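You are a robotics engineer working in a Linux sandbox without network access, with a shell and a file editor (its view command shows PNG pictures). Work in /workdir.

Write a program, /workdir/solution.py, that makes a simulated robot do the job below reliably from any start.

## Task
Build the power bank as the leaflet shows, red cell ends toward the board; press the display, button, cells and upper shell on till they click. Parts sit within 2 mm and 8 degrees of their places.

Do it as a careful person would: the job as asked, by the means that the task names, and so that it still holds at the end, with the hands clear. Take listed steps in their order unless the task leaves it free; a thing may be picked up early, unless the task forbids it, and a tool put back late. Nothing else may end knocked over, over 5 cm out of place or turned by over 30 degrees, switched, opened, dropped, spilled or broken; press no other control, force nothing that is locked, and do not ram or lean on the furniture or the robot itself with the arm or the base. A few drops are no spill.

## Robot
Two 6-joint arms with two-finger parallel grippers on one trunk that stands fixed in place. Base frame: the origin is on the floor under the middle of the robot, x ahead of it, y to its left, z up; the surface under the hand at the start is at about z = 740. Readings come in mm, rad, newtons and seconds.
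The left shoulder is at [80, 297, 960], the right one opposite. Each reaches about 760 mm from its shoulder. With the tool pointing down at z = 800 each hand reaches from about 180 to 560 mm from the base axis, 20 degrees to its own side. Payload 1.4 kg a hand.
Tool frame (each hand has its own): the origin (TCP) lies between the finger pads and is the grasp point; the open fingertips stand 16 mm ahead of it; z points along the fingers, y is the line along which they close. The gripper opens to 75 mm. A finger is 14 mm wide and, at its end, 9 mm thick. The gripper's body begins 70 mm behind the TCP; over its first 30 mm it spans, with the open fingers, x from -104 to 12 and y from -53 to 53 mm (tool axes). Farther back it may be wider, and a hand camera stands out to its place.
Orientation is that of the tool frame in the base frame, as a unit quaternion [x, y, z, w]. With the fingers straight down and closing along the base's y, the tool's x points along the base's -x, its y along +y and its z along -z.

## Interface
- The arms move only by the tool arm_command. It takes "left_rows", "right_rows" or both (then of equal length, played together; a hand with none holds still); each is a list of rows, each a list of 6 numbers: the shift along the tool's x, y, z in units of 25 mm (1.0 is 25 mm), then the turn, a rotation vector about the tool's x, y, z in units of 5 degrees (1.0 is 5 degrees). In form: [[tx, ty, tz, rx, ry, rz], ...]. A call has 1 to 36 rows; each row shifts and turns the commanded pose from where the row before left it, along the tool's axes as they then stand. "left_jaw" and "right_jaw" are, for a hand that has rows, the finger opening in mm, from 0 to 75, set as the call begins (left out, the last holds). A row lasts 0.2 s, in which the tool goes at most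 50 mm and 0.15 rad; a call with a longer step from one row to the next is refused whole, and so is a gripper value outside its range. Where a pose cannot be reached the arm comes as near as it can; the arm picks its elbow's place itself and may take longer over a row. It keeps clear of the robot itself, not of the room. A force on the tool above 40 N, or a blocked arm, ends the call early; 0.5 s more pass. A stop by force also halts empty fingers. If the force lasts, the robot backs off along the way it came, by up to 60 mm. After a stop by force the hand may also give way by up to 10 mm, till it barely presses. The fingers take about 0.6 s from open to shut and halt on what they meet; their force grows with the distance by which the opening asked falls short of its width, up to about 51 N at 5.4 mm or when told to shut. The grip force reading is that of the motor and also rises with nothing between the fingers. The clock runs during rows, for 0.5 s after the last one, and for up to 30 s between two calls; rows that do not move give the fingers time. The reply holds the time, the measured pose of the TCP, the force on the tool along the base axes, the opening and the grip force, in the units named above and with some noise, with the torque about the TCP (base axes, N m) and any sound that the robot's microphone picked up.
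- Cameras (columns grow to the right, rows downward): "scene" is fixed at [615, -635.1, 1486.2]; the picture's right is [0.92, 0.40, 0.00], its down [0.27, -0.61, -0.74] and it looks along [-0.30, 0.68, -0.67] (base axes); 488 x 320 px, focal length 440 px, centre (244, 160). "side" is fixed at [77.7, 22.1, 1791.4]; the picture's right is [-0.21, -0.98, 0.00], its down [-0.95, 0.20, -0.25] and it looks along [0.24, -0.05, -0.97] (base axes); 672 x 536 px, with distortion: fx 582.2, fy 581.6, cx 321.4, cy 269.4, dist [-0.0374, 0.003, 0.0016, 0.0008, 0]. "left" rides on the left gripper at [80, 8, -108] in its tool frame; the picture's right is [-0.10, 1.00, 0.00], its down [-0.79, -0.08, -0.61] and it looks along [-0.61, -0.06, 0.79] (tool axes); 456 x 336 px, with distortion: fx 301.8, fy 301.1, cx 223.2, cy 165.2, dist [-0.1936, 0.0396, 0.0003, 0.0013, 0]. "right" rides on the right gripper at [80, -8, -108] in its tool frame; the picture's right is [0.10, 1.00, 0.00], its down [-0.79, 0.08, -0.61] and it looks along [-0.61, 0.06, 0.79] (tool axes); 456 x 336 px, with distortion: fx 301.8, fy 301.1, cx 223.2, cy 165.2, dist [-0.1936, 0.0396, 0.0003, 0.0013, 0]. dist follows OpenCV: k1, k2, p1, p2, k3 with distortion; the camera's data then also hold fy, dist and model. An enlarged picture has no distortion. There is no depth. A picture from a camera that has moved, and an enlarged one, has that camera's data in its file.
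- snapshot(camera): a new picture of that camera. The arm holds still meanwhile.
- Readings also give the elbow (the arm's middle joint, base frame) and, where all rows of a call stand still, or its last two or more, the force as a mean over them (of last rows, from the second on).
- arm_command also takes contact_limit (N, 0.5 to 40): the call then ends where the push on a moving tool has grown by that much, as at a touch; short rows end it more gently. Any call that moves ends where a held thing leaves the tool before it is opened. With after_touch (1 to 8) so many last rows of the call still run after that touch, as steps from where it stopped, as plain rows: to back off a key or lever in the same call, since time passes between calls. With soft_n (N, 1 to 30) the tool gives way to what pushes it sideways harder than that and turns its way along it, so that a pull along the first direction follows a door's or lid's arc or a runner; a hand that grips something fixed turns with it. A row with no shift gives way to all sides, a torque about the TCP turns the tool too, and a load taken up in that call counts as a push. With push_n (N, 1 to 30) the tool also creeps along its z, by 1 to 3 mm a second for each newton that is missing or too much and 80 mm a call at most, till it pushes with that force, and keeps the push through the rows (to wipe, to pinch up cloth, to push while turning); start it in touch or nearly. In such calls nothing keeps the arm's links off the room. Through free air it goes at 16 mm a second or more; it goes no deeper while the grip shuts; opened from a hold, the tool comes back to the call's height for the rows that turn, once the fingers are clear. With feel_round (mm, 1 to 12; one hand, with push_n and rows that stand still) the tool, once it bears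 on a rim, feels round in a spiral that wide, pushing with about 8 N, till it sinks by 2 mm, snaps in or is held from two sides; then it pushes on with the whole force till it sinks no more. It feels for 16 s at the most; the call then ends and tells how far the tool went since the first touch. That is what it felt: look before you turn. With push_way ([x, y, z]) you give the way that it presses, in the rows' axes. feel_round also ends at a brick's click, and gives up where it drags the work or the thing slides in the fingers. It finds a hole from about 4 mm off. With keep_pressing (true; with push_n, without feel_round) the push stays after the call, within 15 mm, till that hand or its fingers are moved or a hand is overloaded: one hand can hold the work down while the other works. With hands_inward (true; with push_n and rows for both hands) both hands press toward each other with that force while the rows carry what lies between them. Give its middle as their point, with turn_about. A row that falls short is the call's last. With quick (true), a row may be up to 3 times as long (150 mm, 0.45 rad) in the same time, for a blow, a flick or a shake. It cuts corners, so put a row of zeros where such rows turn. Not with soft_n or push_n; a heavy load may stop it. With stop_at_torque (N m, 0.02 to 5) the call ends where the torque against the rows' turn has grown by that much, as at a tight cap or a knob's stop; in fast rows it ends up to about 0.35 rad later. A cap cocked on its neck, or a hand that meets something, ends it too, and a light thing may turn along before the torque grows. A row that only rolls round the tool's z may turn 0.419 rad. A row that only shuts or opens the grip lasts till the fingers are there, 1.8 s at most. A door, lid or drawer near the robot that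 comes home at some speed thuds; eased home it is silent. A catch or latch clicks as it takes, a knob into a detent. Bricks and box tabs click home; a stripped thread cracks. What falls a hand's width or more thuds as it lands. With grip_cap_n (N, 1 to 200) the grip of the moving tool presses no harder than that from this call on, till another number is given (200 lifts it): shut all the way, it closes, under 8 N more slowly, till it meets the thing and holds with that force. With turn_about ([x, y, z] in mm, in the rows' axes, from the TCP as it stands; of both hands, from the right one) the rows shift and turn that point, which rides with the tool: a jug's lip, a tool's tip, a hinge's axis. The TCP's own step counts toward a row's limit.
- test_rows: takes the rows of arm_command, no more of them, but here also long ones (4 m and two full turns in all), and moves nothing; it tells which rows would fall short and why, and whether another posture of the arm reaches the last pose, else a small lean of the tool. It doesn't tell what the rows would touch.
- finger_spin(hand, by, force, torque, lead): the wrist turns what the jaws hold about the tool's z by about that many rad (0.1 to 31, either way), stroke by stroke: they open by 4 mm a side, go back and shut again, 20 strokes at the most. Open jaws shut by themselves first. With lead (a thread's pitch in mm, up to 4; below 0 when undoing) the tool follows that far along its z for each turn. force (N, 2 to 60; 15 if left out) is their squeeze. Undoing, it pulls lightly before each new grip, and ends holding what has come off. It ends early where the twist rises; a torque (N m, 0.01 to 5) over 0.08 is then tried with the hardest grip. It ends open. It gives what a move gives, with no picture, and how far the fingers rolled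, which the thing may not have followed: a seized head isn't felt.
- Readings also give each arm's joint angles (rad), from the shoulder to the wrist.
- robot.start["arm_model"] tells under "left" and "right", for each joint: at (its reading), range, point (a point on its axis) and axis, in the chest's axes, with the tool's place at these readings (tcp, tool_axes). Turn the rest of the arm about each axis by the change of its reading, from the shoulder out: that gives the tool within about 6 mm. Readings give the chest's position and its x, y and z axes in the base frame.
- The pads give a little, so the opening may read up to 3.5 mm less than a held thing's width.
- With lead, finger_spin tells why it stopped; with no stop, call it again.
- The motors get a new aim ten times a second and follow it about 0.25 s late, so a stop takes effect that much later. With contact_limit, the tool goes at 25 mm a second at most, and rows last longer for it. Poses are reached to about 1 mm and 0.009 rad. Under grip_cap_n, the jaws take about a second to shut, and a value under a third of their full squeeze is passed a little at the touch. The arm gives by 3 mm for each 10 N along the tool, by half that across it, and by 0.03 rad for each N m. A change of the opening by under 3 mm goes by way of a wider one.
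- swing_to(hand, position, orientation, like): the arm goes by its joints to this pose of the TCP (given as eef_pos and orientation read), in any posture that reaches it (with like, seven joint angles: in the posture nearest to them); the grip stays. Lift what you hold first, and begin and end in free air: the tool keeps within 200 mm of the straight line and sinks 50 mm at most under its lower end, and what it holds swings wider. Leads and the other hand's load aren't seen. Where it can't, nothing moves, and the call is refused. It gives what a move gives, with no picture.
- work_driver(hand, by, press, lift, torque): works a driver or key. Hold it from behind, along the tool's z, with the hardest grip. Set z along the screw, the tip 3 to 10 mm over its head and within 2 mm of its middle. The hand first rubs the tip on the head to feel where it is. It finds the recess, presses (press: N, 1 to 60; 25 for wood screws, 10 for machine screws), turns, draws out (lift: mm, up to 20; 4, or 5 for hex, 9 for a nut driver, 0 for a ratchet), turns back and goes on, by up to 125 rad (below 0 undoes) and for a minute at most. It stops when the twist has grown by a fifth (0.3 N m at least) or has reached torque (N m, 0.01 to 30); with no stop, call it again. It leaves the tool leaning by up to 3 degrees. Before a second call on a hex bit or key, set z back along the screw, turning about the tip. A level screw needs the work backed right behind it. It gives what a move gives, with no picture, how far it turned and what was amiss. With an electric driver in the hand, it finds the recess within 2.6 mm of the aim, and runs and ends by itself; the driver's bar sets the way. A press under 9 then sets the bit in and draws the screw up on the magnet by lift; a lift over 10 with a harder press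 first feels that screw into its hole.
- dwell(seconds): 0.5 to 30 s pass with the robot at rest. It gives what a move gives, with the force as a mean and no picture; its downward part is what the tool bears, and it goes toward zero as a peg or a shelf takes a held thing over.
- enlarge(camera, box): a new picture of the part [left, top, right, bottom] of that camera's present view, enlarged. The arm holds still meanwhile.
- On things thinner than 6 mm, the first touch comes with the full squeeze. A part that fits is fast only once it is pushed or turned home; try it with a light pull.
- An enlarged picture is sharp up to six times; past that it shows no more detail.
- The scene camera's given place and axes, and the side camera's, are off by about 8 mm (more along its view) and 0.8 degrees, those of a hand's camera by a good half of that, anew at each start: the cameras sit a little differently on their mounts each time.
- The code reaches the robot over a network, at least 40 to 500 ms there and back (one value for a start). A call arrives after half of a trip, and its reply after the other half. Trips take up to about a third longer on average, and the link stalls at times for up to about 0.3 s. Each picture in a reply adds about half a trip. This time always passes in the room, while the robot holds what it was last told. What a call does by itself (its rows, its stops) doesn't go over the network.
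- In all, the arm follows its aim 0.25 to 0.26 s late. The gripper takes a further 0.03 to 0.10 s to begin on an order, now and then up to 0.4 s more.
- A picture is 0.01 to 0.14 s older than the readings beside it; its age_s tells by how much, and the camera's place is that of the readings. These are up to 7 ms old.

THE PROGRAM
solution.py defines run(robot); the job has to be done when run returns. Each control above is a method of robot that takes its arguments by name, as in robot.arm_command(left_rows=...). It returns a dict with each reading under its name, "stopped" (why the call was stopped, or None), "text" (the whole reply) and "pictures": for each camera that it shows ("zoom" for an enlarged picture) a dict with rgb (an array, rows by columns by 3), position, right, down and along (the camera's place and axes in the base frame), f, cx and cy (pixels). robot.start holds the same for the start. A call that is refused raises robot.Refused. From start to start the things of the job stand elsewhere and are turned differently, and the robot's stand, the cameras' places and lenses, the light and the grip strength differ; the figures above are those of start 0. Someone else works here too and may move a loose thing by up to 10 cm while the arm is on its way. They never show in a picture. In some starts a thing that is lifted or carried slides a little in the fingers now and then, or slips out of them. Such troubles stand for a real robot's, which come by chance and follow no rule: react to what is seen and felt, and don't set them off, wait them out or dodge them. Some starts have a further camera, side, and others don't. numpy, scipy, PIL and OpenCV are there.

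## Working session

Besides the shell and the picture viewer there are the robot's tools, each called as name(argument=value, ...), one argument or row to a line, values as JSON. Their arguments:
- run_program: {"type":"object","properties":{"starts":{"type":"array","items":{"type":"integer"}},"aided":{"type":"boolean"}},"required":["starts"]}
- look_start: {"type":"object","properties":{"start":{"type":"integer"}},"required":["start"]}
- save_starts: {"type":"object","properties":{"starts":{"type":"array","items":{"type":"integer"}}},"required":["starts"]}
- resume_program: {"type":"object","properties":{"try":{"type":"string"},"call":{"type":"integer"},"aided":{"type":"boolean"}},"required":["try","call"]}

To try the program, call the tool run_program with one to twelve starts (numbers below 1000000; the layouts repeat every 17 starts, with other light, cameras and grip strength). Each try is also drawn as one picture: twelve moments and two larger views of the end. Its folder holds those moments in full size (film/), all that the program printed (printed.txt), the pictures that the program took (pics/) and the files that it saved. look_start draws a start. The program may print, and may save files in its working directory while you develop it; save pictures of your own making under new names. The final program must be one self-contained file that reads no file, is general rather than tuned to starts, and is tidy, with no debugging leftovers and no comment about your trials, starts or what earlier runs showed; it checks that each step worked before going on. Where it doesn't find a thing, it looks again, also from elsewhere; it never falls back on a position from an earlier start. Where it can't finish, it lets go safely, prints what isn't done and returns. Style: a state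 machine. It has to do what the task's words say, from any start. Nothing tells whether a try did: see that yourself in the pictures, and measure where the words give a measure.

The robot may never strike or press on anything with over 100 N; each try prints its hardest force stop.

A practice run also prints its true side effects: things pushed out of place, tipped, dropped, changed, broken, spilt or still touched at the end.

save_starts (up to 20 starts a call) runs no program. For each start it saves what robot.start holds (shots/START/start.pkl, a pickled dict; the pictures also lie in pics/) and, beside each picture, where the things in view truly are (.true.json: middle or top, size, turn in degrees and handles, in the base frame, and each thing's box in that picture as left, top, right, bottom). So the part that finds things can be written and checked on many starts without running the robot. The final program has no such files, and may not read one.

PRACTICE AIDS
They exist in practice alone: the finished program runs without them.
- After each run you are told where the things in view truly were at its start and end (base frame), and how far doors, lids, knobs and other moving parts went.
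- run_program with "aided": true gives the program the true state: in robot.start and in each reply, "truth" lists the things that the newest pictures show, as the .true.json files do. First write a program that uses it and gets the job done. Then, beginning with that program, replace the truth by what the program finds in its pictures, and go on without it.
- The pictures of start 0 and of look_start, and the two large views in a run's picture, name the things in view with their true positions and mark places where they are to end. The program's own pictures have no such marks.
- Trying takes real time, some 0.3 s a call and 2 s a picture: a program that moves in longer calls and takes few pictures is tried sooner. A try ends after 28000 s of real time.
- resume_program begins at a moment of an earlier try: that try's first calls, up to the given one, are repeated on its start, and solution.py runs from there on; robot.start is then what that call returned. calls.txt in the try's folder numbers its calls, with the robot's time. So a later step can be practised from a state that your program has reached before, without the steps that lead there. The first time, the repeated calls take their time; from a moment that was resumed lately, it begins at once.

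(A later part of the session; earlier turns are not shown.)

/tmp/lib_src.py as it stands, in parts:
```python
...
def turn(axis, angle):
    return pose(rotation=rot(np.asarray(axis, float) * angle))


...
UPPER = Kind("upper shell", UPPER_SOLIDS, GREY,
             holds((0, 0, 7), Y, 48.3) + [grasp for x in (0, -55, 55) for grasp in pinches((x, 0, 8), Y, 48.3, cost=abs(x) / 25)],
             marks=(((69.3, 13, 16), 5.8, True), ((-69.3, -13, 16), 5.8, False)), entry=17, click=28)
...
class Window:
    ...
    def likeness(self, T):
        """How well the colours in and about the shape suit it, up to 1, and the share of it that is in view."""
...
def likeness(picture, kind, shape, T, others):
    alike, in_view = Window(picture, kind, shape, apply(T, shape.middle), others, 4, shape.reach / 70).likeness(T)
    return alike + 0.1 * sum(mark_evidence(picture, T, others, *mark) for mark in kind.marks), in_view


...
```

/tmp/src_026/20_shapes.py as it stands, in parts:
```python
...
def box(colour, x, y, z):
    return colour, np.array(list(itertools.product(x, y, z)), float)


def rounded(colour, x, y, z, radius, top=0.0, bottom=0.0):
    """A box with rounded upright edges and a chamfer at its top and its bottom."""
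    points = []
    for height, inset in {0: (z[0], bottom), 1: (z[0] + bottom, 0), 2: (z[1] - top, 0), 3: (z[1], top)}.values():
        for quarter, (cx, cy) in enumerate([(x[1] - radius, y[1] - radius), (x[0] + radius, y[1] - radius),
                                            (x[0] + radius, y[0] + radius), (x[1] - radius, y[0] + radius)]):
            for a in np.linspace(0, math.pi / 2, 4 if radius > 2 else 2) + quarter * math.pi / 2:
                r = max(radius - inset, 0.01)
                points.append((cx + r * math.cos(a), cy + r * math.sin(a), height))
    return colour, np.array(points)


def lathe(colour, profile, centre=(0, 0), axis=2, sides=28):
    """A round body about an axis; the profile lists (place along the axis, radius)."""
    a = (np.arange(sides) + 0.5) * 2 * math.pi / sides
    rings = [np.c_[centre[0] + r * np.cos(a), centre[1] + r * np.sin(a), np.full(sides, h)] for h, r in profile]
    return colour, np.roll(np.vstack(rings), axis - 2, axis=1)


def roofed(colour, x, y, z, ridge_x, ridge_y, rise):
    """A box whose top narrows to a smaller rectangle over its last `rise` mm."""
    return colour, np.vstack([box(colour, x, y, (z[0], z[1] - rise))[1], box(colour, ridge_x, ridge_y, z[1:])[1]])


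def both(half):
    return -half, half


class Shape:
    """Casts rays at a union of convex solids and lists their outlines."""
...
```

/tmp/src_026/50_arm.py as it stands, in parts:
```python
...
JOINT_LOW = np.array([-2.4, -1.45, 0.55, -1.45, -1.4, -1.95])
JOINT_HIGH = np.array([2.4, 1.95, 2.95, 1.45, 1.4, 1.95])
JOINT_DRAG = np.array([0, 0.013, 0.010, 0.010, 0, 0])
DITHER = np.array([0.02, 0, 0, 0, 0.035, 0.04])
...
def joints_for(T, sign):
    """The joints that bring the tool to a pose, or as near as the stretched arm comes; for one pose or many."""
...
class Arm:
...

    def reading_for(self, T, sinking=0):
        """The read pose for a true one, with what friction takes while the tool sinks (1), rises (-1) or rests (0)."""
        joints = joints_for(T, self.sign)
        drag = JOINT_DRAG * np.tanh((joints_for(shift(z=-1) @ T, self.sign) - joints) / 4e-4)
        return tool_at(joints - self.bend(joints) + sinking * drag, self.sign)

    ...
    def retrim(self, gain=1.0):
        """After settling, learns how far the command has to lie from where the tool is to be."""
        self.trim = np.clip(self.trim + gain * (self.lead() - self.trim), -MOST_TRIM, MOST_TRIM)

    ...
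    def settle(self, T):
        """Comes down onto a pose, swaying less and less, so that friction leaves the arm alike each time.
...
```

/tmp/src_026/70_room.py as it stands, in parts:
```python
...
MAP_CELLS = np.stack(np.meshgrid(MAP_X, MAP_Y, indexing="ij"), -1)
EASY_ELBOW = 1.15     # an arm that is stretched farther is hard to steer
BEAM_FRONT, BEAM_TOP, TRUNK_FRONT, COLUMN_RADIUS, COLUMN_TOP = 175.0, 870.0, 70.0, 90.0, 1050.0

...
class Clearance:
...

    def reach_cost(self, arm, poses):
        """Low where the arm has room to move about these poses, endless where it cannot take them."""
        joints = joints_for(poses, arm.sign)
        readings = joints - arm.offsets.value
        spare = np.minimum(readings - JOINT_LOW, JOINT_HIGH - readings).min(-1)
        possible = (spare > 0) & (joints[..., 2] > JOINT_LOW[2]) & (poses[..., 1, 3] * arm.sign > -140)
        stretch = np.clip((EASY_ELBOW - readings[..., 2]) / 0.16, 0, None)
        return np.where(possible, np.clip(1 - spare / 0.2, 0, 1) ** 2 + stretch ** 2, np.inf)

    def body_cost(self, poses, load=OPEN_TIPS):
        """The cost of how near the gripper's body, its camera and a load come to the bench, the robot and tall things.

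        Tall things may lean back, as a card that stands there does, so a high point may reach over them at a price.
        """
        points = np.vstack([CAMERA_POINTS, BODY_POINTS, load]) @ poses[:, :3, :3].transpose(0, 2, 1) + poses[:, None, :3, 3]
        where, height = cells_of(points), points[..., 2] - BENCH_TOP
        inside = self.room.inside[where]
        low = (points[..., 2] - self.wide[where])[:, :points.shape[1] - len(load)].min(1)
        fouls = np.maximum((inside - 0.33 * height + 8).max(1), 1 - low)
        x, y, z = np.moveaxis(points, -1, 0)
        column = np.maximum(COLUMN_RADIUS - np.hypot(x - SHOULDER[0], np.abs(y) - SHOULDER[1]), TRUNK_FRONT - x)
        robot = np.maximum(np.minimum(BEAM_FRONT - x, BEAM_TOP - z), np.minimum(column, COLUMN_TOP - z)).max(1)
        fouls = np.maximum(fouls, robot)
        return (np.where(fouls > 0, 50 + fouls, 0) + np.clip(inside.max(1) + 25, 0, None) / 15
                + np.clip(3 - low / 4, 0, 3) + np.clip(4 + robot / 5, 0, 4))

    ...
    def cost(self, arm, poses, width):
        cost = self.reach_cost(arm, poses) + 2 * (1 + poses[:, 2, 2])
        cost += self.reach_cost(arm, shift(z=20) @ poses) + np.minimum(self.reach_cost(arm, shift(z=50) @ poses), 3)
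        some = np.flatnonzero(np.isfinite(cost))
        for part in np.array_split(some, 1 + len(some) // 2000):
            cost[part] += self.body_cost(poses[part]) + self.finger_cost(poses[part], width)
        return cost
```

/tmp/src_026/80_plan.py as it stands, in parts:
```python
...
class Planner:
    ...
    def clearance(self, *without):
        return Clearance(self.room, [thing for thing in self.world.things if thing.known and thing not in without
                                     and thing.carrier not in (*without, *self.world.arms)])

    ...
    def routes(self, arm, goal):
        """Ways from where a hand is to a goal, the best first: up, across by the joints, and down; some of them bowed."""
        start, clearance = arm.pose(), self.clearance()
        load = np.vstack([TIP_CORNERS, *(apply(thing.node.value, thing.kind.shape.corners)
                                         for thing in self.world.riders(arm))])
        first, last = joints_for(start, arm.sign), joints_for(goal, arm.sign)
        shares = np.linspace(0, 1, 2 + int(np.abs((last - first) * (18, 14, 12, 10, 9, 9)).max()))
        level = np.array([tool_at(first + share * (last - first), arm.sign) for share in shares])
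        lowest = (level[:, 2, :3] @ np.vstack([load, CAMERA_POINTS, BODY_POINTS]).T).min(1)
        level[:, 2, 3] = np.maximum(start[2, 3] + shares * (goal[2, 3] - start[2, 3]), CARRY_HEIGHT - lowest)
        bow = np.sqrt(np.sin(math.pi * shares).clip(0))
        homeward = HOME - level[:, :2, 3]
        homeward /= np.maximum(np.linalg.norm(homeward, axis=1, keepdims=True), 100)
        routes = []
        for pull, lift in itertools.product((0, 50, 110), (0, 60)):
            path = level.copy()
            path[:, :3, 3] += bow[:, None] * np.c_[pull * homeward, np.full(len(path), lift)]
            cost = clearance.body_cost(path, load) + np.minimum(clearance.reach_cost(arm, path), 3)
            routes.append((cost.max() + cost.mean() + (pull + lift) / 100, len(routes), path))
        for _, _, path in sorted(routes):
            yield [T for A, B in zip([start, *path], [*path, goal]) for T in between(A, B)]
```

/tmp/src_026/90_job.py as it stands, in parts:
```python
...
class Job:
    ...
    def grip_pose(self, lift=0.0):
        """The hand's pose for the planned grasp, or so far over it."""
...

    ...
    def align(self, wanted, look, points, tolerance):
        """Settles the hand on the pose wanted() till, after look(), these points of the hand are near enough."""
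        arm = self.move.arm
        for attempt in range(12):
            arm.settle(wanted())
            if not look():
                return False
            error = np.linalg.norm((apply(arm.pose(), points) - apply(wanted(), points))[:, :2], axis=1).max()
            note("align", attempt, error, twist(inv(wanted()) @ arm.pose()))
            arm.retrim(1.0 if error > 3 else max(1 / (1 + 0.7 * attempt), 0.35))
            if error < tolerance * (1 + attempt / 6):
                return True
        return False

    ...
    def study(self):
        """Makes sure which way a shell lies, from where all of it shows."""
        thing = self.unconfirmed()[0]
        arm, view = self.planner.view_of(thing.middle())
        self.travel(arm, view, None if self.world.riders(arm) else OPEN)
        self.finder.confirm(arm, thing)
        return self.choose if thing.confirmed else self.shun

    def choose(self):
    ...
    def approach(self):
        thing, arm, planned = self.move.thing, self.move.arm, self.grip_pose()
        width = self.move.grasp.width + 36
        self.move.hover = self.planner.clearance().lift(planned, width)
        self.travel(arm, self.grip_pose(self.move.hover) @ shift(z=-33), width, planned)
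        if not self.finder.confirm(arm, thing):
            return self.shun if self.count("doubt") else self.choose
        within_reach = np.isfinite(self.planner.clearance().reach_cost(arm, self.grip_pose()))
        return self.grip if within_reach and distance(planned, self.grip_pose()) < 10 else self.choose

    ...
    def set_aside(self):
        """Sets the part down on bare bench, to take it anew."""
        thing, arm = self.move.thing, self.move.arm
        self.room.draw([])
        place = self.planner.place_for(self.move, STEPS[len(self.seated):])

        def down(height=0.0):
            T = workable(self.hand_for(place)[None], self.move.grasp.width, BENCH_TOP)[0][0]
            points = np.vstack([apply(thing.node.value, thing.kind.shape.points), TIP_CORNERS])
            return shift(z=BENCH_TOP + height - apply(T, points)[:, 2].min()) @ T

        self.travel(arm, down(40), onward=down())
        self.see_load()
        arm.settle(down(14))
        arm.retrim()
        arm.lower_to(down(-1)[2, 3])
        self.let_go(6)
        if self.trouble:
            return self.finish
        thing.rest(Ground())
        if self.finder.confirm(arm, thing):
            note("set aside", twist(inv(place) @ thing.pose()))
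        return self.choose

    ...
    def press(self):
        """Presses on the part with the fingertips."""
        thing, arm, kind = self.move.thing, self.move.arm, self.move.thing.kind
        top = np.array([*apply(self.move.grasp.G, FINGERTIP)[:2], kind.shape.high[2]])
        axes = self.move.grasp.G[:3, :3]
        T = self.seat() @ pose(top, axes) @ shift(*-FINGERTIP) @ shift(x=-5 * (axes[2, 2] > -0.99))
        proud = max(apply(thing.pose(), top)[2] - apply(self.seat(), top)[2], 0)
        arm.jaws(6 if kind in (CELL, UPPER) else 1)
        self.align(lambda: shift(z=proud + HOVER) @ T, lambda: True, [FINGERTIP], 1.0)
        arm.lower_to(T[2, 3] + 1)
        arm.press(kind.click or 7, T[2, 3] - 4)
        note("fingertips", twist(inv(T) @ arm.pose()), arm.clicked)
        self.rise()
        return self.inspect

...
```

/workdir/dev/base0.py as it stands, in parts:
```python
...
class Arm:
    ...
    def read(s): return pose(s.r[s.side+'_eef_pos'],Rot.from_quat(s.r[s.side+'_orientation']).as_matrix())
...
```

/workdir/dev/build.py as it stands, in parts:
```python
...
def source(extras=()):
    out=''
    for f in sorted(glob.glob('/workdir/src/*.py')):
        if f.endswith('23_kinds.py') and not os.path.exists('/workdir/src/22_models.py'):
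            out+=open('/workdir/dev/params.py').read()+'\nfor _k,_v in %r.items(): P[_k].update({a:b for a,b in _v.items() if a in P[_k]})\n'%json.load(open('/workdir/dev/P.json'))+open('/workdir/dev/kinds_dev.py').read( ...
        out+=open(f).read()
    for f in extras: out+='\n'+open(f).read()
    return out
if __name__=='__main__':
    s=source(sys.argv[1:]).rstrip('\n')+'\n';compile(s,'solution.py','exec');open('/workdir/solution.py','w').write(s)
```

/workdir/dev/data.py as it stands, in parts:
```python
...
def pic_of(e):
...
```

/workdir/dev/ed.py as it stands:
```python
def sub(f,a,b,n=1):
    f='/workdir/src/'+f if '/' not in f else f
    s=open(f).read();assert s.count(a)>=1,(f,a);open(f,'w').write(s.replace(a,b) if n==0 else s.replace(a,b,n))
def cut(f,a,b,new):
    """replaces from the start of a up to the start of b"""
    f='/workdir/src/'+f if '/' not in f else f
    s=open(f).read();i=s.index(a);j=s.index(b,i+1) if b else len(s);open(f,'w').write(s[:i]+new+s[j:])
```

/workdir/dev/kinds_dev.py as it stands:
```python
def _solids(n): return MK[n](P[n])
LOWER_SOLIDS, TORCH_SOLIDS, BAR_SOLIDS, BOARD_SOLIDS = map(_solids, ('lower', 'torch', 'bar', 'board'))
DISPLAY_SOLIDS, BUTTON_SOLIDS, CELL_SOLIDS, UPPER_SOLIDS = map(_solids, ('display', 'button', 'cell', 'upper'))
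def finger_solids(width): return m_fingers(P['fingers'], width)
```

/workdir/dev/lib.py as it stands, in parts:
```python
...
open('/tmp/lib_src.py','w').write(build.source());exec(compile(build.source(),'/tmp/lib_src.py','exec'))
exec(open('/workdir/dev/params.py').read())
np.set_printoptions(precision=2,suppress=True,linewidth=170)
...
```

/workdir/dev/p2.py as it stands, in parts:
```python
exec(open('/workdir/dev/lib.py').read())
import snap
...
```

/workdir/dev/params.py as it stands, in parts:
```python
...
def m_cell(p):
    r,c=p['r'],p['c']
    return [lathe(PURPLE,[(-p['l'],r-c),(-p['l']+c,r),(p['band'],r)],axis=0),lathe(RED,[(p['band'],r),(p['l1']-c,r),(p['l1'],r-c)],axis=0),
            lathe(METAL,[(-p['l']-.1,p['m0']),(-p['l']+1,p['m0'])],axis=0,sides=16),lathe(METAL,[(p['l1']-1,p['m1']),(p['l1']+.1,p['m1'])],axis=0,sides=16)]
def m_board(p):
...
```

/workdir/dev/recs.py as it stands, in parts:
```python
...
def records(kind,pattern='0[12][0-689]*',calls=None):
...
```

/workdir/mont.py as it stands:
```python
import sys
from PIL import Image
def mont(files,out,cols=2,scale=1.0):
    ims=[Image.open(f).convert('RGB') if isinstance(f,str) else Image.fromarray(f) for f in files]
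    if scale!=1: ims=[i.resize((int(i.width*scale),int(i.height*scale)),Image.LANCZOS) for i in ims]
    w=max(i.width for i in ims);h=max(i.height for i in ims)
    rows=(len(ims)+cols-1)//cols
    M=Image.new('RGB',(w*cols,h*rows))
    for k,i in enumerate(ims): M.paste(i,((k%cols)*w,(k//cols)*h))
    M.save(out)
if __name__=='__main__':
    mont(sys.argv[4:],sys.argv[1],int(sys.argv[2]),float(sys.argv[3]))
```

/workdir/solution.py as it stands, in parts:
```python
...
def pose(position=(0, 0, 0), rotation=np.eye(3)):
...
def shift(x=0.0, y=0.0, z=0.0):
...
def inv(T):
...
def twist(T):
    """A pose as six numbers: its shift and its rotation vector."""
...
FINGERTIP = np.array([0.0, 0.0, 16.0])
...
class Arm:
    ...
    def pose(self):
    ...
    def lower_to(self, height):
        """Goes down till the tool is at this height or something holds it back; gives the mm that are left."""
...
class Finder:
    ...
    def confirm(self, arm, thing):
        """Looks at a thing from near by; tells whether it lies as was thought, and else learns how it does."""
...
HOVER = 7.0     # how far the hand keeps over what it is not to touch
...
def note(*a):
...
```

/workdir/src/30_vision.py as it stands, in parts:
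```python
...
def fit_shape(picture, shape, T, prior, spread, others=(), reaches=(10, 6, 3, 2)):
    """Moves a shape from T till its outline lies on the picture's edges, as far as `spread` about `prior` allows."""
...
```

View /workdir/tmp/a.png

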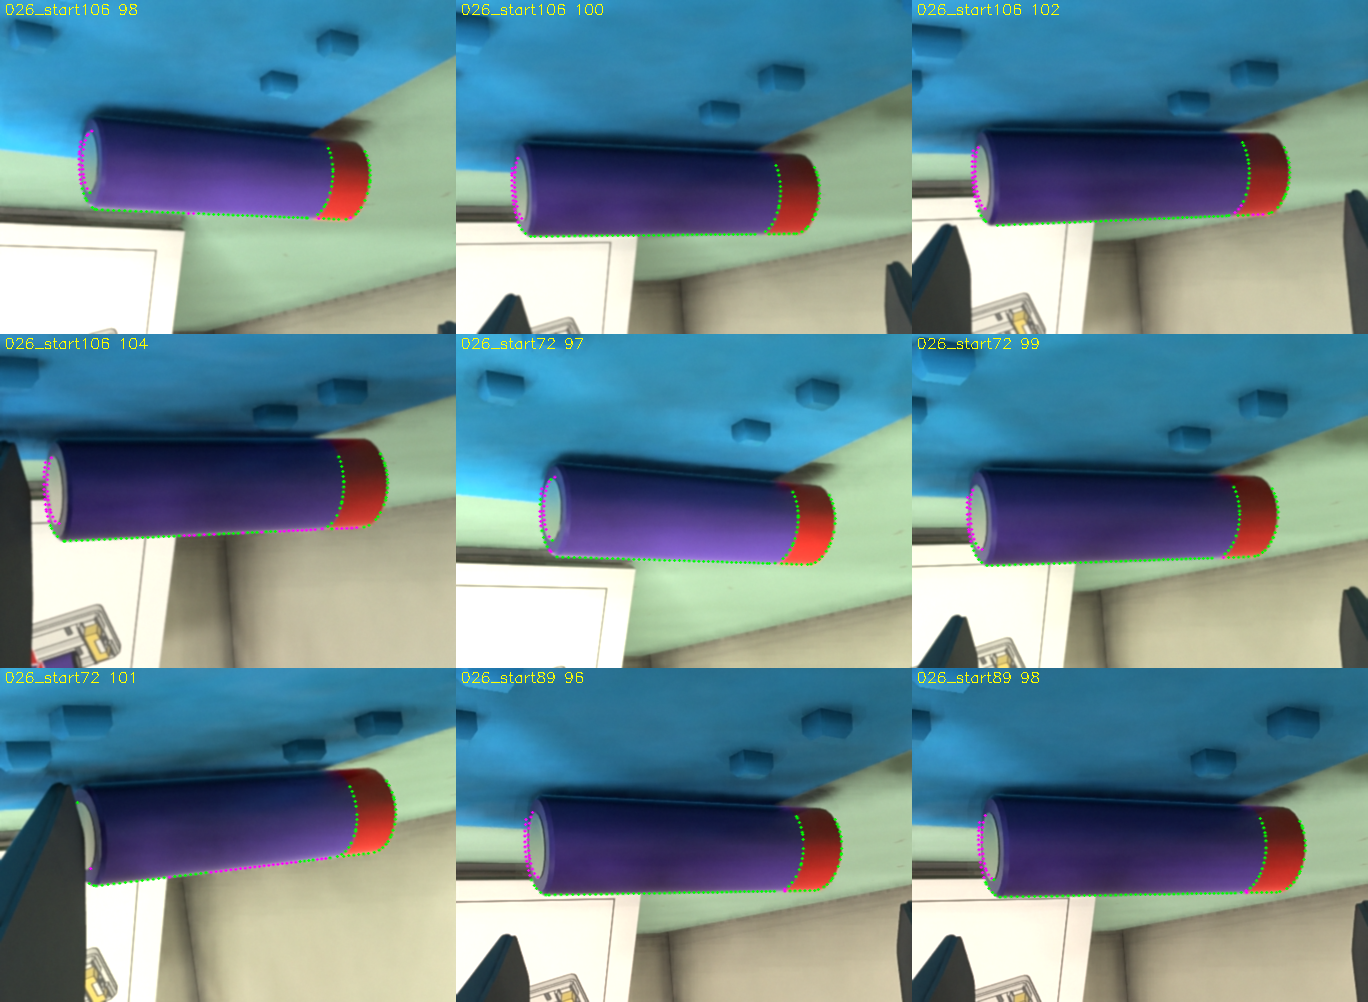

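```bash
cd /workdir; rm -f tmp/*; python3 - <<'EOF'
exec(open('dev/ed.py').read())
sub('/workdir/dev/params.py',"(-p['l']+1,p['m0'])","(-p['l'],p['m0'])")
sub('/workdir/dev/params.py',"(p['l1']-1,p['m1'])","(p['l1'],p['m1'])")
EOF
cat dev/P.json; echo; cd dev; python3 t24.py 2>&1 | cut -c1-260; cp ../tmp/a.png /tmp/a24.png; time python3 t22.py cell
```

```text
{"lower": {"L": 94.0, "W": 24.354, "rim": 7.267, "cr": 3.721, "rt": 0.3, "rb": 0.8, "floor": 2.543, "wi": 20.481, "li": 90.4, "wo": 22.369, "lo": 91.914, "lip": 11.544, "wr0": 21.199, "wr1": 22.016, "lr0": 90.994, "lr1": 91.562, "rise": 1.5, "notch": 7.795, "ra": -79.4, "rb_": 61.0, "rw": 1.2, "rib": 15.08, "slot": -9.4, "sw": 3.0, "cw": 1.0, "mid": 12.0, "my": 11.084, "m0": -69.124, "p0": -23.127, "pitch": 71.782, "mw": 1.446, "ml": 5.456, "pw": 1.647, "pl": 5.942}, "torch": {"a": 4.478, "b": 13.985, "h": 17.076, "r": 0.759, "t": 0.458, "wx": -0.529, "wy": 7.068, "wz": 3.418}, "bar": {"a": 2.5, "b": 20.48, "h": 16.05, "r": 0.3, "t": 0.02, "pa": 2.53, "y0": 5.166, "y1": 17.31, "z0": 2.916, "z1": 16.08}, "display": {"a": 5.486, "b": 10.94, "h": 14.11, "r": 0.762, "t": 0.036, "t2": 0.006, "sa": 4.628, "sb": 9.504, "up": 0.116}, "button": {"r": 4.44, "h": 15.054, "c": 0.54, "cb": 0.062}, "cell": {"r": 9.228, "c": 0.756, "l": 32.495, "l1": 32.259, "band": 21.087, "m0": 6.162, "m1": 7.119}, "board": {"a": 13.574, "b": 19.935, "t": 1.378, "u0": 0.08, "u1": 13.598, "uy": 6.955, "uz": 8.172, "hx": -7.222, "hy": -6.939, "ha": 2.546, "hb": 8.001, "hz": 5.245, "hc": 0.722, "hr": 1.057, "sx": -7.172, "sy": 13.015, "sa": 3.474, "sz": 3.988, "sr": 1.958, "sr2": 1.151, "st": 8.163, "sc": 1.598, "ox": 8.0, "oy": 15.0, "oa": 2.3}, "upper": {"L": 94.0, "W": 24.096, "h": 16.076, "cr": 3.622, "t": -0.078, "b": 0.237, "r": 5.8, "ox":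 69.3, "oy": 13.0, "wx": 69.3, "wy": -7.5, "wa": 4.6, "wb": 10.0}, "fingers": {"f0": 6.5, "f1": 7.518, "b0": -4.46, "b1": -64.324, "zp": 15.809, "tp": 0.92, "n0": 1.637, "n1": 2.622, "zn": 15.148, "t0": 3.187, "zk": -11.569, "tk": 7.736, "zq": 2.255, "rq": 0.827}}
026_start106 98 0.72 elev 17 dist 206 ['-5.1 (0.82 92)', '-8.7 (0.72 83)', '-10.5 (0.69 82)']
026_start106 100 0.82 elev 12 dist 170 ['1.0 (0.87 89)', '-7.6 (0.83 93)', '-10.1 (0.77 91)']
026_start106 102 0.82 elev 9 dist 171 ['-7.0 (0.79 94)', '-7.8 (0.74 84)', '-7.6 (0.77 86)']
026_start106 104 0.71 elev 8 dist 183 ['1.7 (0.66 75)', '-8.4 (0.67 86)', '-9.1 (0.66 84)']
026_start72 97 0.82 elev 15 dist 194 ['-3.5 (0.77 91)', '-8.5 (0.75 86)', '-10.1 (0.74 87)']
026_start72 99 0.72 elev 10 dist 156 ['-0.7 (0.76 91)', '-3.3 (0.75 89)', '-4.6 (0.81 99)']
026_start72 101 0.77 elev 7 dist 180 ['-6.5 (0.78 82)', '-8.1 (0.80 84)', '-9.1 (0.73 71)']
026_start89 96 0.60 elev 12 dist 146 ['-0.8 (0.84 99)', '-2.4 (0.79 95)', '-2.3 (0.81 97)']
026_start89 98 0.60 elev 11 dist 145 ['-1.5 (0.81 100)', '-2.1 (0.82 104)', '-2.6 (0.80 100)']
cell 624 ok [0.5  0.62 0.72 0.81] [0.35 0.65 0.76 0.85] failed 36 now 11
real	2m48.665s
user	2m44.747s
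sys	0m3.428s
```

View /tmp/a24.png

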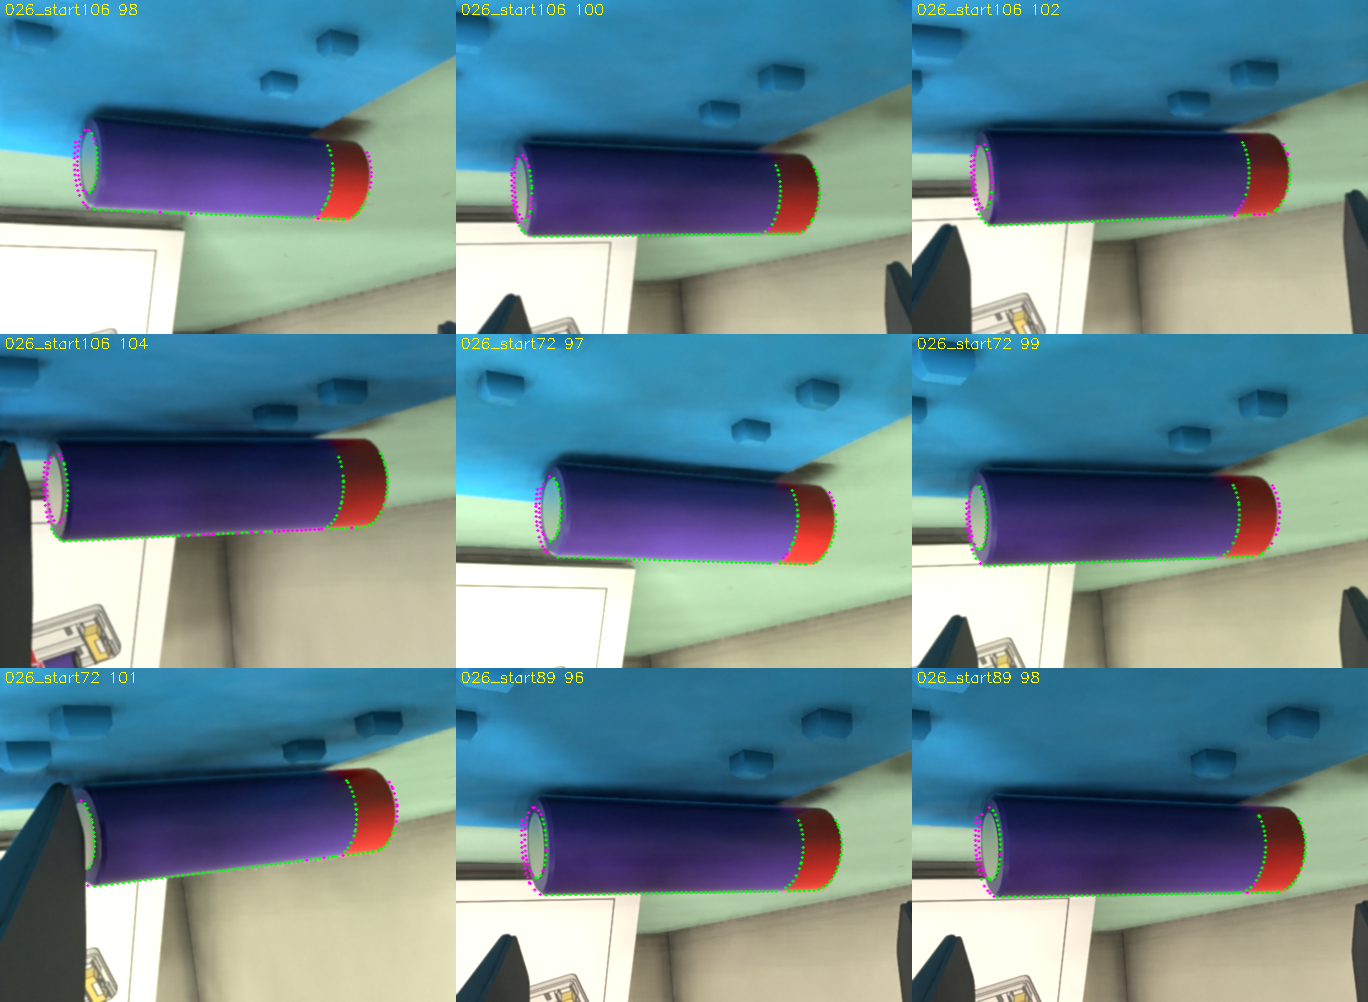

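```bash
cd /workdir; rm -f tmp/*; python3 - <<'EOF'
exec(open('dev/ed.py').read())
sub('/workdir/dev/params.py',"(-p['l'],p['m0'])","(-p['l']+1,p['m0'])")
sub('/workdir/dev/params.py',"(p['l1'],p['m1'])","(p['l1']-1,p['m1'])")
# reach cost belongs to the arm
cut('70_room.py','    def reach_cost(self, arm, poses):','    def body_cost(','')
sub('70_room.py','EASY_ELBOW = 1.15     # an arm that is stretched farther is hard to steer\n','')
sub('50_arm.py','JOINT_DRAG =','EASY_ELBOW = 1.15     # an arm that is stretched farther is hard to steer\nJOINT_DRAG =')
sub('50_arm.py','    def reading_for(','''    def reach_cost(self, poses):
        """Low where the arm has room to move about these poses, endless where it cannot take them."""
        joints = joints_for(poses, self.sign)
        readings = joints - self.offsets.value
        spare = np.minimum(readings - JOINT_LOW, JOINT_HIGH - readings).min(-1)
        possible = (spare > 0) & (joints[..., 2] > JOINT_LOW[2]) & (poses[..., 1, 3] * self.sign > -140)
        stretch = np.clip((EASY_ELBOW - readings[..., 2]) / 0.16, 0, None)
        return np.where(possible, np.clip(1 - spare / 0.2, 0, 1) ** 2 + stretch ** 2, np.inf)

    def reading_for(''')
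sub('70_room.py','self.reach_cost(arm, ','arm.reach_cost(',0)
sub('80_plan.py','clearance.reach_cost(arm, path)','arm.reach_cost(path)')
sub('90_job.py','self.planner.clearance().reach_cost(arm, self.grip_pose())','arm.reach_cost(self.grip_pose())')
sub('90_job.py','''            arm.settle(wanted())
            if not look():
                return False
''','''            if arm.reach_cost(wanted()) == np.inf:
                return False
            arm.settle(wanted())
            if not look():
                return False
''')
sub('90_job.py','''            arm.retrim(1.0 if error > 3''','''            if error > 15 and attempt > 1:
                return False
            arm.retrim(1.0 if error > 3''')
EOF
grep -n "reach_cost" src/*.py dev/hooks.py dev/far.py dev/p2.py; cd dev; time python3 t22.py cell
```

```text
src/50_arm.py:118:    def reach_cost(self, poses):
src/70_room.py:139:        cost = arm.reach_cost(poses) + 2 * (1 + poses[:, 2, 2])
src/70_room.py:140:        cost += arm.reach_cost(shift(z=20) @ poses) + np.minimum(arm.reach_cost(shift(z=50) @ poses), 3)
src/80_plan.py:232:            cost = clearance.body_cost(path, load) + np.minimum(arm.reach_cost(path), 3)
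src/90_job.py:124:            if arm.reach_cost(wanted()) == np.inf:
src/90_job.py:253:        within_reach = np.isfinite(arm.reach_cost(self.grip_pose()))
cell 624 ok [0.5  0.62 0.72 0.81] [0.35 0.66 0.76 0.86] failed 36 now 12
real	2m47.573s
user	2m46.391s
sys	0m2.436s
```

```bash
cd /workdir; cat > /tmp/22_models.py <<'EOF'
# ---------------------------------------------------------------------------
# The shapes of the parts and the fingers. A part's origin is the middle of its foot; a cell's is its centre.
# ---------------------------------------------------------------------------

def wall(solid, axis, sign, inner):
    """What is left of a solid on one side of an axis, from `inner` outward."""
    colour, points = solid
    points = points[points[:, axis] * sign > 0]
    points[:, axis] = sign * np.maximum(points[:, axis] * sign, inner)
    return colour, points


def lower_solids():
    """An open tray with a lip, ribs, pins and polarity signs. Its outer skin may show in any colour."""
    floor, inside = 2.54, 20.48
    rim = rounded(WHITE, both(94), both(24.35), (floor - 0.5, 7.27), 3.72, top=0.3)
    skin = rounded(UNKNOWN, both(94.05), both(24.4), (floor - 0.5, 6.27), 3.72)
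    solids = [rounded(WHITE, both(94), both(24.35), (0, floor), 3.72, bottom=0.8)]
    for s in (-1, 1):
        solids += [wall(rim, 1, s, inside), wall(rim, 0, s, 90.4),
                   roofed(WHITE, both(91.91), (s * inside, s * 22.37), (floor, 11.54), both(91.91), (s * 21.2, s * 22.02), 1.5)]
        solids += [roofed(WHITE, (s * 90.4, s * 91.91), y, (floor, 11.54), (s * 90.99, s * 91.56), y, 1.5)
                   for y in ((-7.8, -22.37), (7.8, 22.37))]
    solids.append(rounded(UNKNOWN, both(94.05), both(24.4), (-0.05, floor - 0.1), 3.72, bottom=0.8))
    for s in (-1, 1):
        solids += [wall(skin, 1, s, inside + 1), wall(skin, 0, s, 91.4)]
    solids += [roofed(WHITE, both(1.2, x), both(inside), (floor, 15.08), both(0.2, x), both(inside), 2) for x in (-79.4, 61)]
    solids += [roofed(WHITE, x, both(1), (floor, 12), x, both(0.15), 1.5) for x in ((-79.4, -12.4), (-6.4, 61))]
    solids.append(box(WHITE, (61, 90.4), both(inside), (floor, 5)))
    for s in (-1, 1):
        solids += [box(WHITE, (-90.4, -79.4), (s * 14.6, s * inside), (floor, 10)),
                   lathe(WHITE, [(5, 1.8), (8, 1.8), (10, 0.5)], (84.5, s * 15), sides=8)]
    for y in both(11.08):
        ink = (floor, floor + 0.05)
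        solids += [box(BLACK, both(1.45, x), both(5.46, y), ink) for x in (-69.12, 2.66)]
        solids += [box(RED, both(a, x), both(b, y), ink) for x in (-23.13, 48.66) for a, b in ((1.65, 5.94), (5.94, 1.65))]
    return solids


def finger_solids(width):
    """Each finger as its pad, its tip and its root."""
    def section(sign, z, inner, outer, bevel=0.0, margin=0.0):
        front, back = 6.5 + 0.013 * (16 - z) + margin, -4.46 - 0.907 * (16 - z) - margin
        return [(x, sign * (width / 2 + y), z) for x, y in ((front, inner), (front - bevel, outer), (back, inner), (back + 2, outer))]

    pad = (15.81, 0, 0.92), (2.26, 0, 1.92), (-11.57, 0.83, 2.92)
    tip = (16, 1.64, 2.62, 0.3), (15.15, 0.82, 3.19, 0.6), (-11.57, 1.92, 7.74, 0.6)
    root = (-10.07, 0, 8.24, 0, 0.5), (-66, 0, 31, 0, 2)
    return [(colour, np.vstack([section(sign, *cut) for cut in cuts]))
            for sign in (-1, 1) for colour, cuts in ((FINGER, pad), (FINGER, tip), (UNKNOWN, root))]


LOWER_SOLIDS = lower_solids()
TORCH_SOLIDS = [rounded(YELLOW, both(4.48), both(13.99), (0, 17.08), 0.76, top=0.46, bottom=0.46),
                box(WHITE, (-4.53, -0.53), both(7.07), (3.42, 17.13))]
BAR_SOLIDS = [rounded(BLACK, both(2.5), both(20.48), (0, 16.05), 0.3, top=0.02, bottom=0.02),
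              *(box(METAL, both(2.53), (s * 5.17, s * 17.31), (2.92, 16.08)) for s in (-1, 1))]
BOARD_SOLIDS = [box(GREEN, both(13.57), both(19.94), (0, 1.38)),
                box(METAL, (0.08, 13.6), both(6.96), (1.38, 8.17)),
                roofed(BLACK, both(2.55, -7.22), both(8, -6.94), (1.38, 5.25), both(1.82, -7.22), both(7.28, -6.94), 1.06),
                box(METAL, both(3.47, -7.17), both(3.47, 13.02), (1.38, 3.99)),
                lathe(BLACK, [(3.99, 1.96), (6.57, 1.96), (8.16, 1.15)], (-7.17, 13.02), sides=10),
                box(UNKNOWN, (12.6, 13.65), both(6.46), (1.88, 7.67)),
                *(box(UNKNOWN, both(2.3, 8), both(2.3, y), (0.38, 1.43)) for y in both(15))]
DISPLAY_SOLIDS = [rounded(BLACK, both(5.49), both(10.94), (0, 14.11), 0.76, top=0.04, bottom=0.01),
                  box(BLUE, both(4.63), both(9.5), (13.11, 14.23))]
BUTTON_SOLIDS = [lathe(RED, [(0, 4.38), (0.06, 4.44), (14.51, 4.44), (15.05, 3.9)])]
CELL_SOLIDS = [lathe(PURPLE, [(-32.5, 8.47), (-31.74, 9.23), (21.09, 9.23)], axis=0),
               lathe(RED, [(21.09, 9.23), (31.5, 9.23), (32.26, 8.47)], axis=0),
               lathe(METAL, [(-32.6, 6.16), (-31.5, 6.16)], axis=0, sides=16),
               lathe(METAL, [(31.26, 7.12), (32.36, 7.12)], axis=0, sides=16)]
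UPPER_SOLIDS = [rounded(GREY, both(94), both(24.1), (0, 16.08), 3.62, top=-0.08, bottom=0.24),
                lathe(HOLE, [(15.08, 5.8), (16.13, 5.8)], (69.3, 13), sides=20),
                box(HOLE, both(4.6, 69.3), both(10, -7.5), (15.08, 16.13))]


EOF
python3 - <<'EOF'
exec(open('dev/ed.py').read())
sub('20_shapes.py','''def both(half):
    return -half, half''','''def both(half, middle=0.0):
    return middle - half, middle + half''')
exec(open('dev/lib.py').read())
old={k:globals()[k] for k in list(globals()) if k.endswith('_SOLIDS')};old['F']=finger_solids(30)
exec(open('/tmp/22_models.py').read())
new={k:globals()[k] for k in old if k!='F'};new['F']=finger_solids(30)
from scipy.spatial.distance import cdist
for k in old:
    assert len(old[k])==len(new[k]),k
    e=[max(cdist(a[1],b[1]).min(0).max(),cdist(a[1],b[1]).min(1).max()) for a,b in zip(old[k],new[k])]
    print(k,all(a[0]==b[0] for a,b in zip(old[k],new[k])),np.round(max(e),3),len(Shape(old[k]).planes),len(Shape(new[k]).planes))
EOF
```

```text
LOWER_SOLIDS True 0.012 386 386
TORCH_SOLIDS True 0.006 32 32
BAR_SOLIDS True 0.006 38 38
BOARD_SOLIDS True 0.011 68 68
DISPLAY_SOLIDS True 0.007 32 32
BUTTON_SOLIDS True 0.004 86 86
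CELL_SOLIDS True 0.005 152 152
UPPER_SOLIDS True 0.008 78 78
F True 0.007 64 64
```

```bash
cd /workdir; cp /tmp/22_models.py src/22_models.py; cat dev/t4.py; cat dev/t23.py | head -30; grep -h "rec upper" runs/02[3-6]*/notes.txt | awk '{print $4,$5}' | sort | awk '{a[$1]++; s[$1]+=$2} END {for(k in a) print k,a[k],s[k]/a[k]}'
```

```text
# offline test of recognise on logged pictures
exec(open('dev/data.py').read())
from collections import defaultdict
R=defaultdict(list);bad=[];rng=np.random.default_rng(0)
E=[e for e in entries(sys.argv[1]) if e.get('what')!='wide' and (len(sys.argv)<4 or e['kind'][:3] in sys.argv[3:])]
N=int(sys.argv[2])
if len(E)>N:E=[E[i] for i in rng.permutation(len(E))[:N]]
def rough(pic,T):
    sight=unit(apply(inv(T),pic.eye[:3,3]));g=np.array([(x,y,15.*(sight[2]>0)) for x in np.linspace(-3.2,3.2,17) for y in np.linspace(-3.2,3.2,17) if math.hypot(x,y)<3.3])
    u,v=np.clip(np.rint(pic.project(apply(T,g))),0,pic.size-1).astype(int).T;t=pic.tone[v,u,0];A=np.c_[g[:,:2],np.ones(len(g))]
    return sight[2],(t-A@np.linalg.lstsq(A,t,rcond=None)[0]).std(),t.std()
for e in E:
    pic=pic_of(e);shape,T,others=scene_of(e);kind=KN[e['kind']];t0=time.time()
    P0=T if e['ok'] else e['things'][e['me']][1]
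    point=np.r_[apply(P0,shape.middle)[:2]+rng.normal(0,.2*shape.reach,2),740]
    m=recognise(pic,kind,shape,point,others);dt=time.time()-t0
    def err(A):
        pts=shape.corners if kind.spin is None else np.array([s*np.eye(3)[kind.spin]*10+shape.middle for s in(-1,1)])
        return min(np.linalg.norm(pic.project(apply(A@S,pts))-pic.project(apply(T,pts)),axis=1).max() for S in kind.turns)/pic.scale(point)
    er=err(m.fit.T) if e['ok'] else -1
    R[e['kind']].append((m.sure(),m.sure() and er>4,m.likeness,m.fit.support,dt))
    if kind is BUTTON and m.fit.T[2,2]<.7: er=20
    if kind.marks and len(sys.argv)>3: print(e['run'][9:],e['call'],e['kind'][:3],np.round([mark_evidence(pic,m.fit.T,others,*k) for k in kind.marks],1),'%.1f'%m.fit.T[2,2],'err %.1f'%er,end=' | ')
    if (not m.sure() and m.in_view>.7) or (m.sure() and er>4): bad.append((not m.sure(),len(bad),e,m,er))
for k,v in R.items(): v=np.array(v,float);print('%-12s'%k,len(v),'sure %.2f wrong %d'%(v[:,0].mean(),v[:,1].sum()),'like',np.percentile(v[:,2],[5,20,50]),'sup',np.percentile(v[:,3],[5,20,50]),'t %.2f'%v[:,4].mean())
ims=[]
for s,_,e,m,er in sorted(bad)[:20]:
    shape,_,others=scene_of(e);ims.append(draw(pic_of(e),[(shape,m.fit.T)],1,others,'%s %d %s L%.2f S%.2f e%.0f'%(e['run'][9:],e['call'],e['kind'][:3],m.likeness,m.fit.support,er)))
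print(len(bad))
if ims: mont(ims,'tmp/a.png',5,.75)
"""t23.py RUN: belief after the survey against the layout's truth"""
import sys,glob,json,re,numpy as np
for d in sorted(glob.glob('/workdir/runs/'+sys.argv[1])):
    st=int(re.search(r'start(\d+)',d)[1]);L=st%17
    tr={}
    for f in glob.glob('/workdir/shots/%d/pics/*.true.json'%L):
        j=json.load(open(f))
        for t in (j if isinstance(j,list) else j.get('things',j)):
            tr[t['name']]=t
    print('==',d[-12:],'L',L)
    seen=set()
    for l in open(d+'/notes.txt'):
        m=re.match(r'(\d+) THING (.*?) \[(.*?)\]',l)
        if m and (not seen or m[1] in seen):
            seen.add(m[1]);p=np.array(eval(m[3]))
            t=min((t for t in tr.values() if 'centre' in t),key=lambda t:np.linalg.norm(np.array(t['centre'])-p))
            c=np.array(t['centre']);s=np.array([60,300*np.sign(c[1]+60)]);r=c[:2]-s;R=np.linalg.norm(r);r/=R
            print('%-12s %-22s true %s R %.0f radial %.1f tang %.1f z %.1f'%(m[2],t['name'],c.round(),R,(p-c)[:2]@r,np.cross(r,(p-c)[:2]),(p-c)[2]))
shell 109 0
```

```bash
cd /workdir; cat > dev/t25.py <<'EOF'
exec(open('/workdir/dev/recs.py').read())
A=UPPER.shape
B=Shape([rounded(GREY, both(94), both(24.12), (0, 16.13), 3.62, bottom=0.24),lathe(HOLE, [(15.1, 5.8), (16.18, 5.8)], (69.3, 13), sides=20),box(HOLE, both(4.6, 69.3), both(10, -7.5), (15.1, 16.18))])
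C=Shape(B.solids[:1])
R=[]
for k,(d,e,pic,others) in enumerate(records('upper shell','02[1-6]*')):
    if not e['ok'] or k%3: continue
    T=e['T'];row=[e['things'][e['me']][2] is None if e['things'][e['me']] else 1]
    for S in (A,B,C):
        a,v=likeness(pic,UPPER,S,T,others);b,_=likeness(pic,UPPER,S,T@turn(Z,math.pi),others)
        f=fit_shape(pic,S,T,T,np.diag(np.square([.7,.7,.7,.01,.01,.01])),others)
        row+=[a,a-b,f.support]
    R.append(row+[v])
R=np.array(R,float);print(len(R))
for name,sel in (('bench',(R[:,0]>0)&(R[:,-1]>.9)),('held',R[:,0]==0)):
    print(name,sel.sum())
    for j,n in enumerate('ABC'): print(n,*(np.percentile(R[sel,1+3*j+i],[0,5,20,50]) for i in range(3)))
EOF
cd dev; time python3 t25.py
```

```text
99
bench 21
A [0.89 0.99 1.04 1.06] [0.2  0.3  0.38 0.39] [0.63 0.65 0.75 0.91]
B [0.87 1.   1.03 1.04] [0.23 0.36 0.4  0.45] [0.62 0.66 0.75 0.92]
C [0.89 0.99 1.04 1.06] [0.2  0.3  0.38 0.39] [0.62 0.66 0.75 0.92]
held 37
A [0.66 0.71 0.8  0.88] [0.   0.   0.   0.06] [0.82 0.86 0.91 0.95]
B [0.79 0.82 0.88 0.9 ] [0.02 0.05 0.1  0.2 ] [0.79 0.87 0.92 0.95]
C [0.66 0.72 0.81 0.88] [0.   0.   0.   0.06] [0.79 0.87 0.92 0.95]
real	1m8.000s
user	1m48.080s
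sys	0m1.031s
```

```bash
cd /workdir; python3 - <<'EOF'
exec(open('dev/ed.py').read())
cut('22_models.py','UPPER_SOLIDS = ',None,'''UPPER_SOLIDS = [rounded(GREY, both(94), both(24.12), (0, 16.13), 3.62, bottom=0.24),
                lathe(HOLE, [(15.1, 5.8), (16.18, 5.8)], (69.3, 13), sides=20),
                box(HOLE, both(4.6, 69.3), both(10, -7.5), (15.1, 16.18))]


''')
sub('22_models.py',', 0.3, top=0.02, bottom=0.02)',', 0.3)')
sub('22_models.py',', 0.76, top=0.04, bottom=0.01)',', 0.76)')
sub('22_models.py','[(0, 4.38), (0.06, 4.44), (14.51','[(0, 4.44), (14.51')
sub('20_shapes.py','in {0: (z[0], bottom), 1: (z[0] + bottom, 0), 2: (z[1] - top, 0), 3: (z[1], top)}.values():','in ((z[0], bottom), (z[0] + bottom, 0), (z[1] - top, 0), (z[1], top)):')
sub('90_job.py','''        if self.finder.confirm(arm, thing):
            note("set aside", twist(inv(place) @ thing.pose()))
''','''        self.finder.confirm(arm, thing)
        note("set aside", thing.known, twist(inv(place) @ thing.pose()))
''')
sub('90_job.py','''        self.align(lambda: shift(z=proud + HOVER) @ T, lambda: True, [FINGERTIP], 1.0)
        arm.lower_to(T[2, 3] + 1)
        arm.press(kind.click or 7, T[2, 3] - 4)
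''','''        if self.align(lambda: shift(z=proud + HOVER) @ T, lambda: True, [FINGERTIP], 1.0):
            arm.lower_to(T[2, 3] + 1)
            arm.press(kind.click or 7, T[2, 3] - 4)
''')
sub('/workdir/dev/build.py',"    for f in extras: out","    if extras is None: return ''.join(l for l in out.splitlines(True) if not l.strip().startswith('note('))\n    for f in extras: out")
sub('/workdir/dev/build.py',"s=source(sys.argv[1:])","s=source(sys.argv[1:] or None)")
EOF
python3 dev/build.py; grep -c "note(" solution.py; wc solution.py; python3 -m pyflakes solution.py 2>&1 | head
```

```text
0
  2223  14163 116647 solution.py
python3.13: No module named pyflakes
```

```bash
cd /workdir; python3 dev/build.py dev/hooks.py; du -sh runs; df -h /workdir | tail -1
```

```text
3.6G	runs
/dev/vda        252G  5.3G   76G   7% /
```

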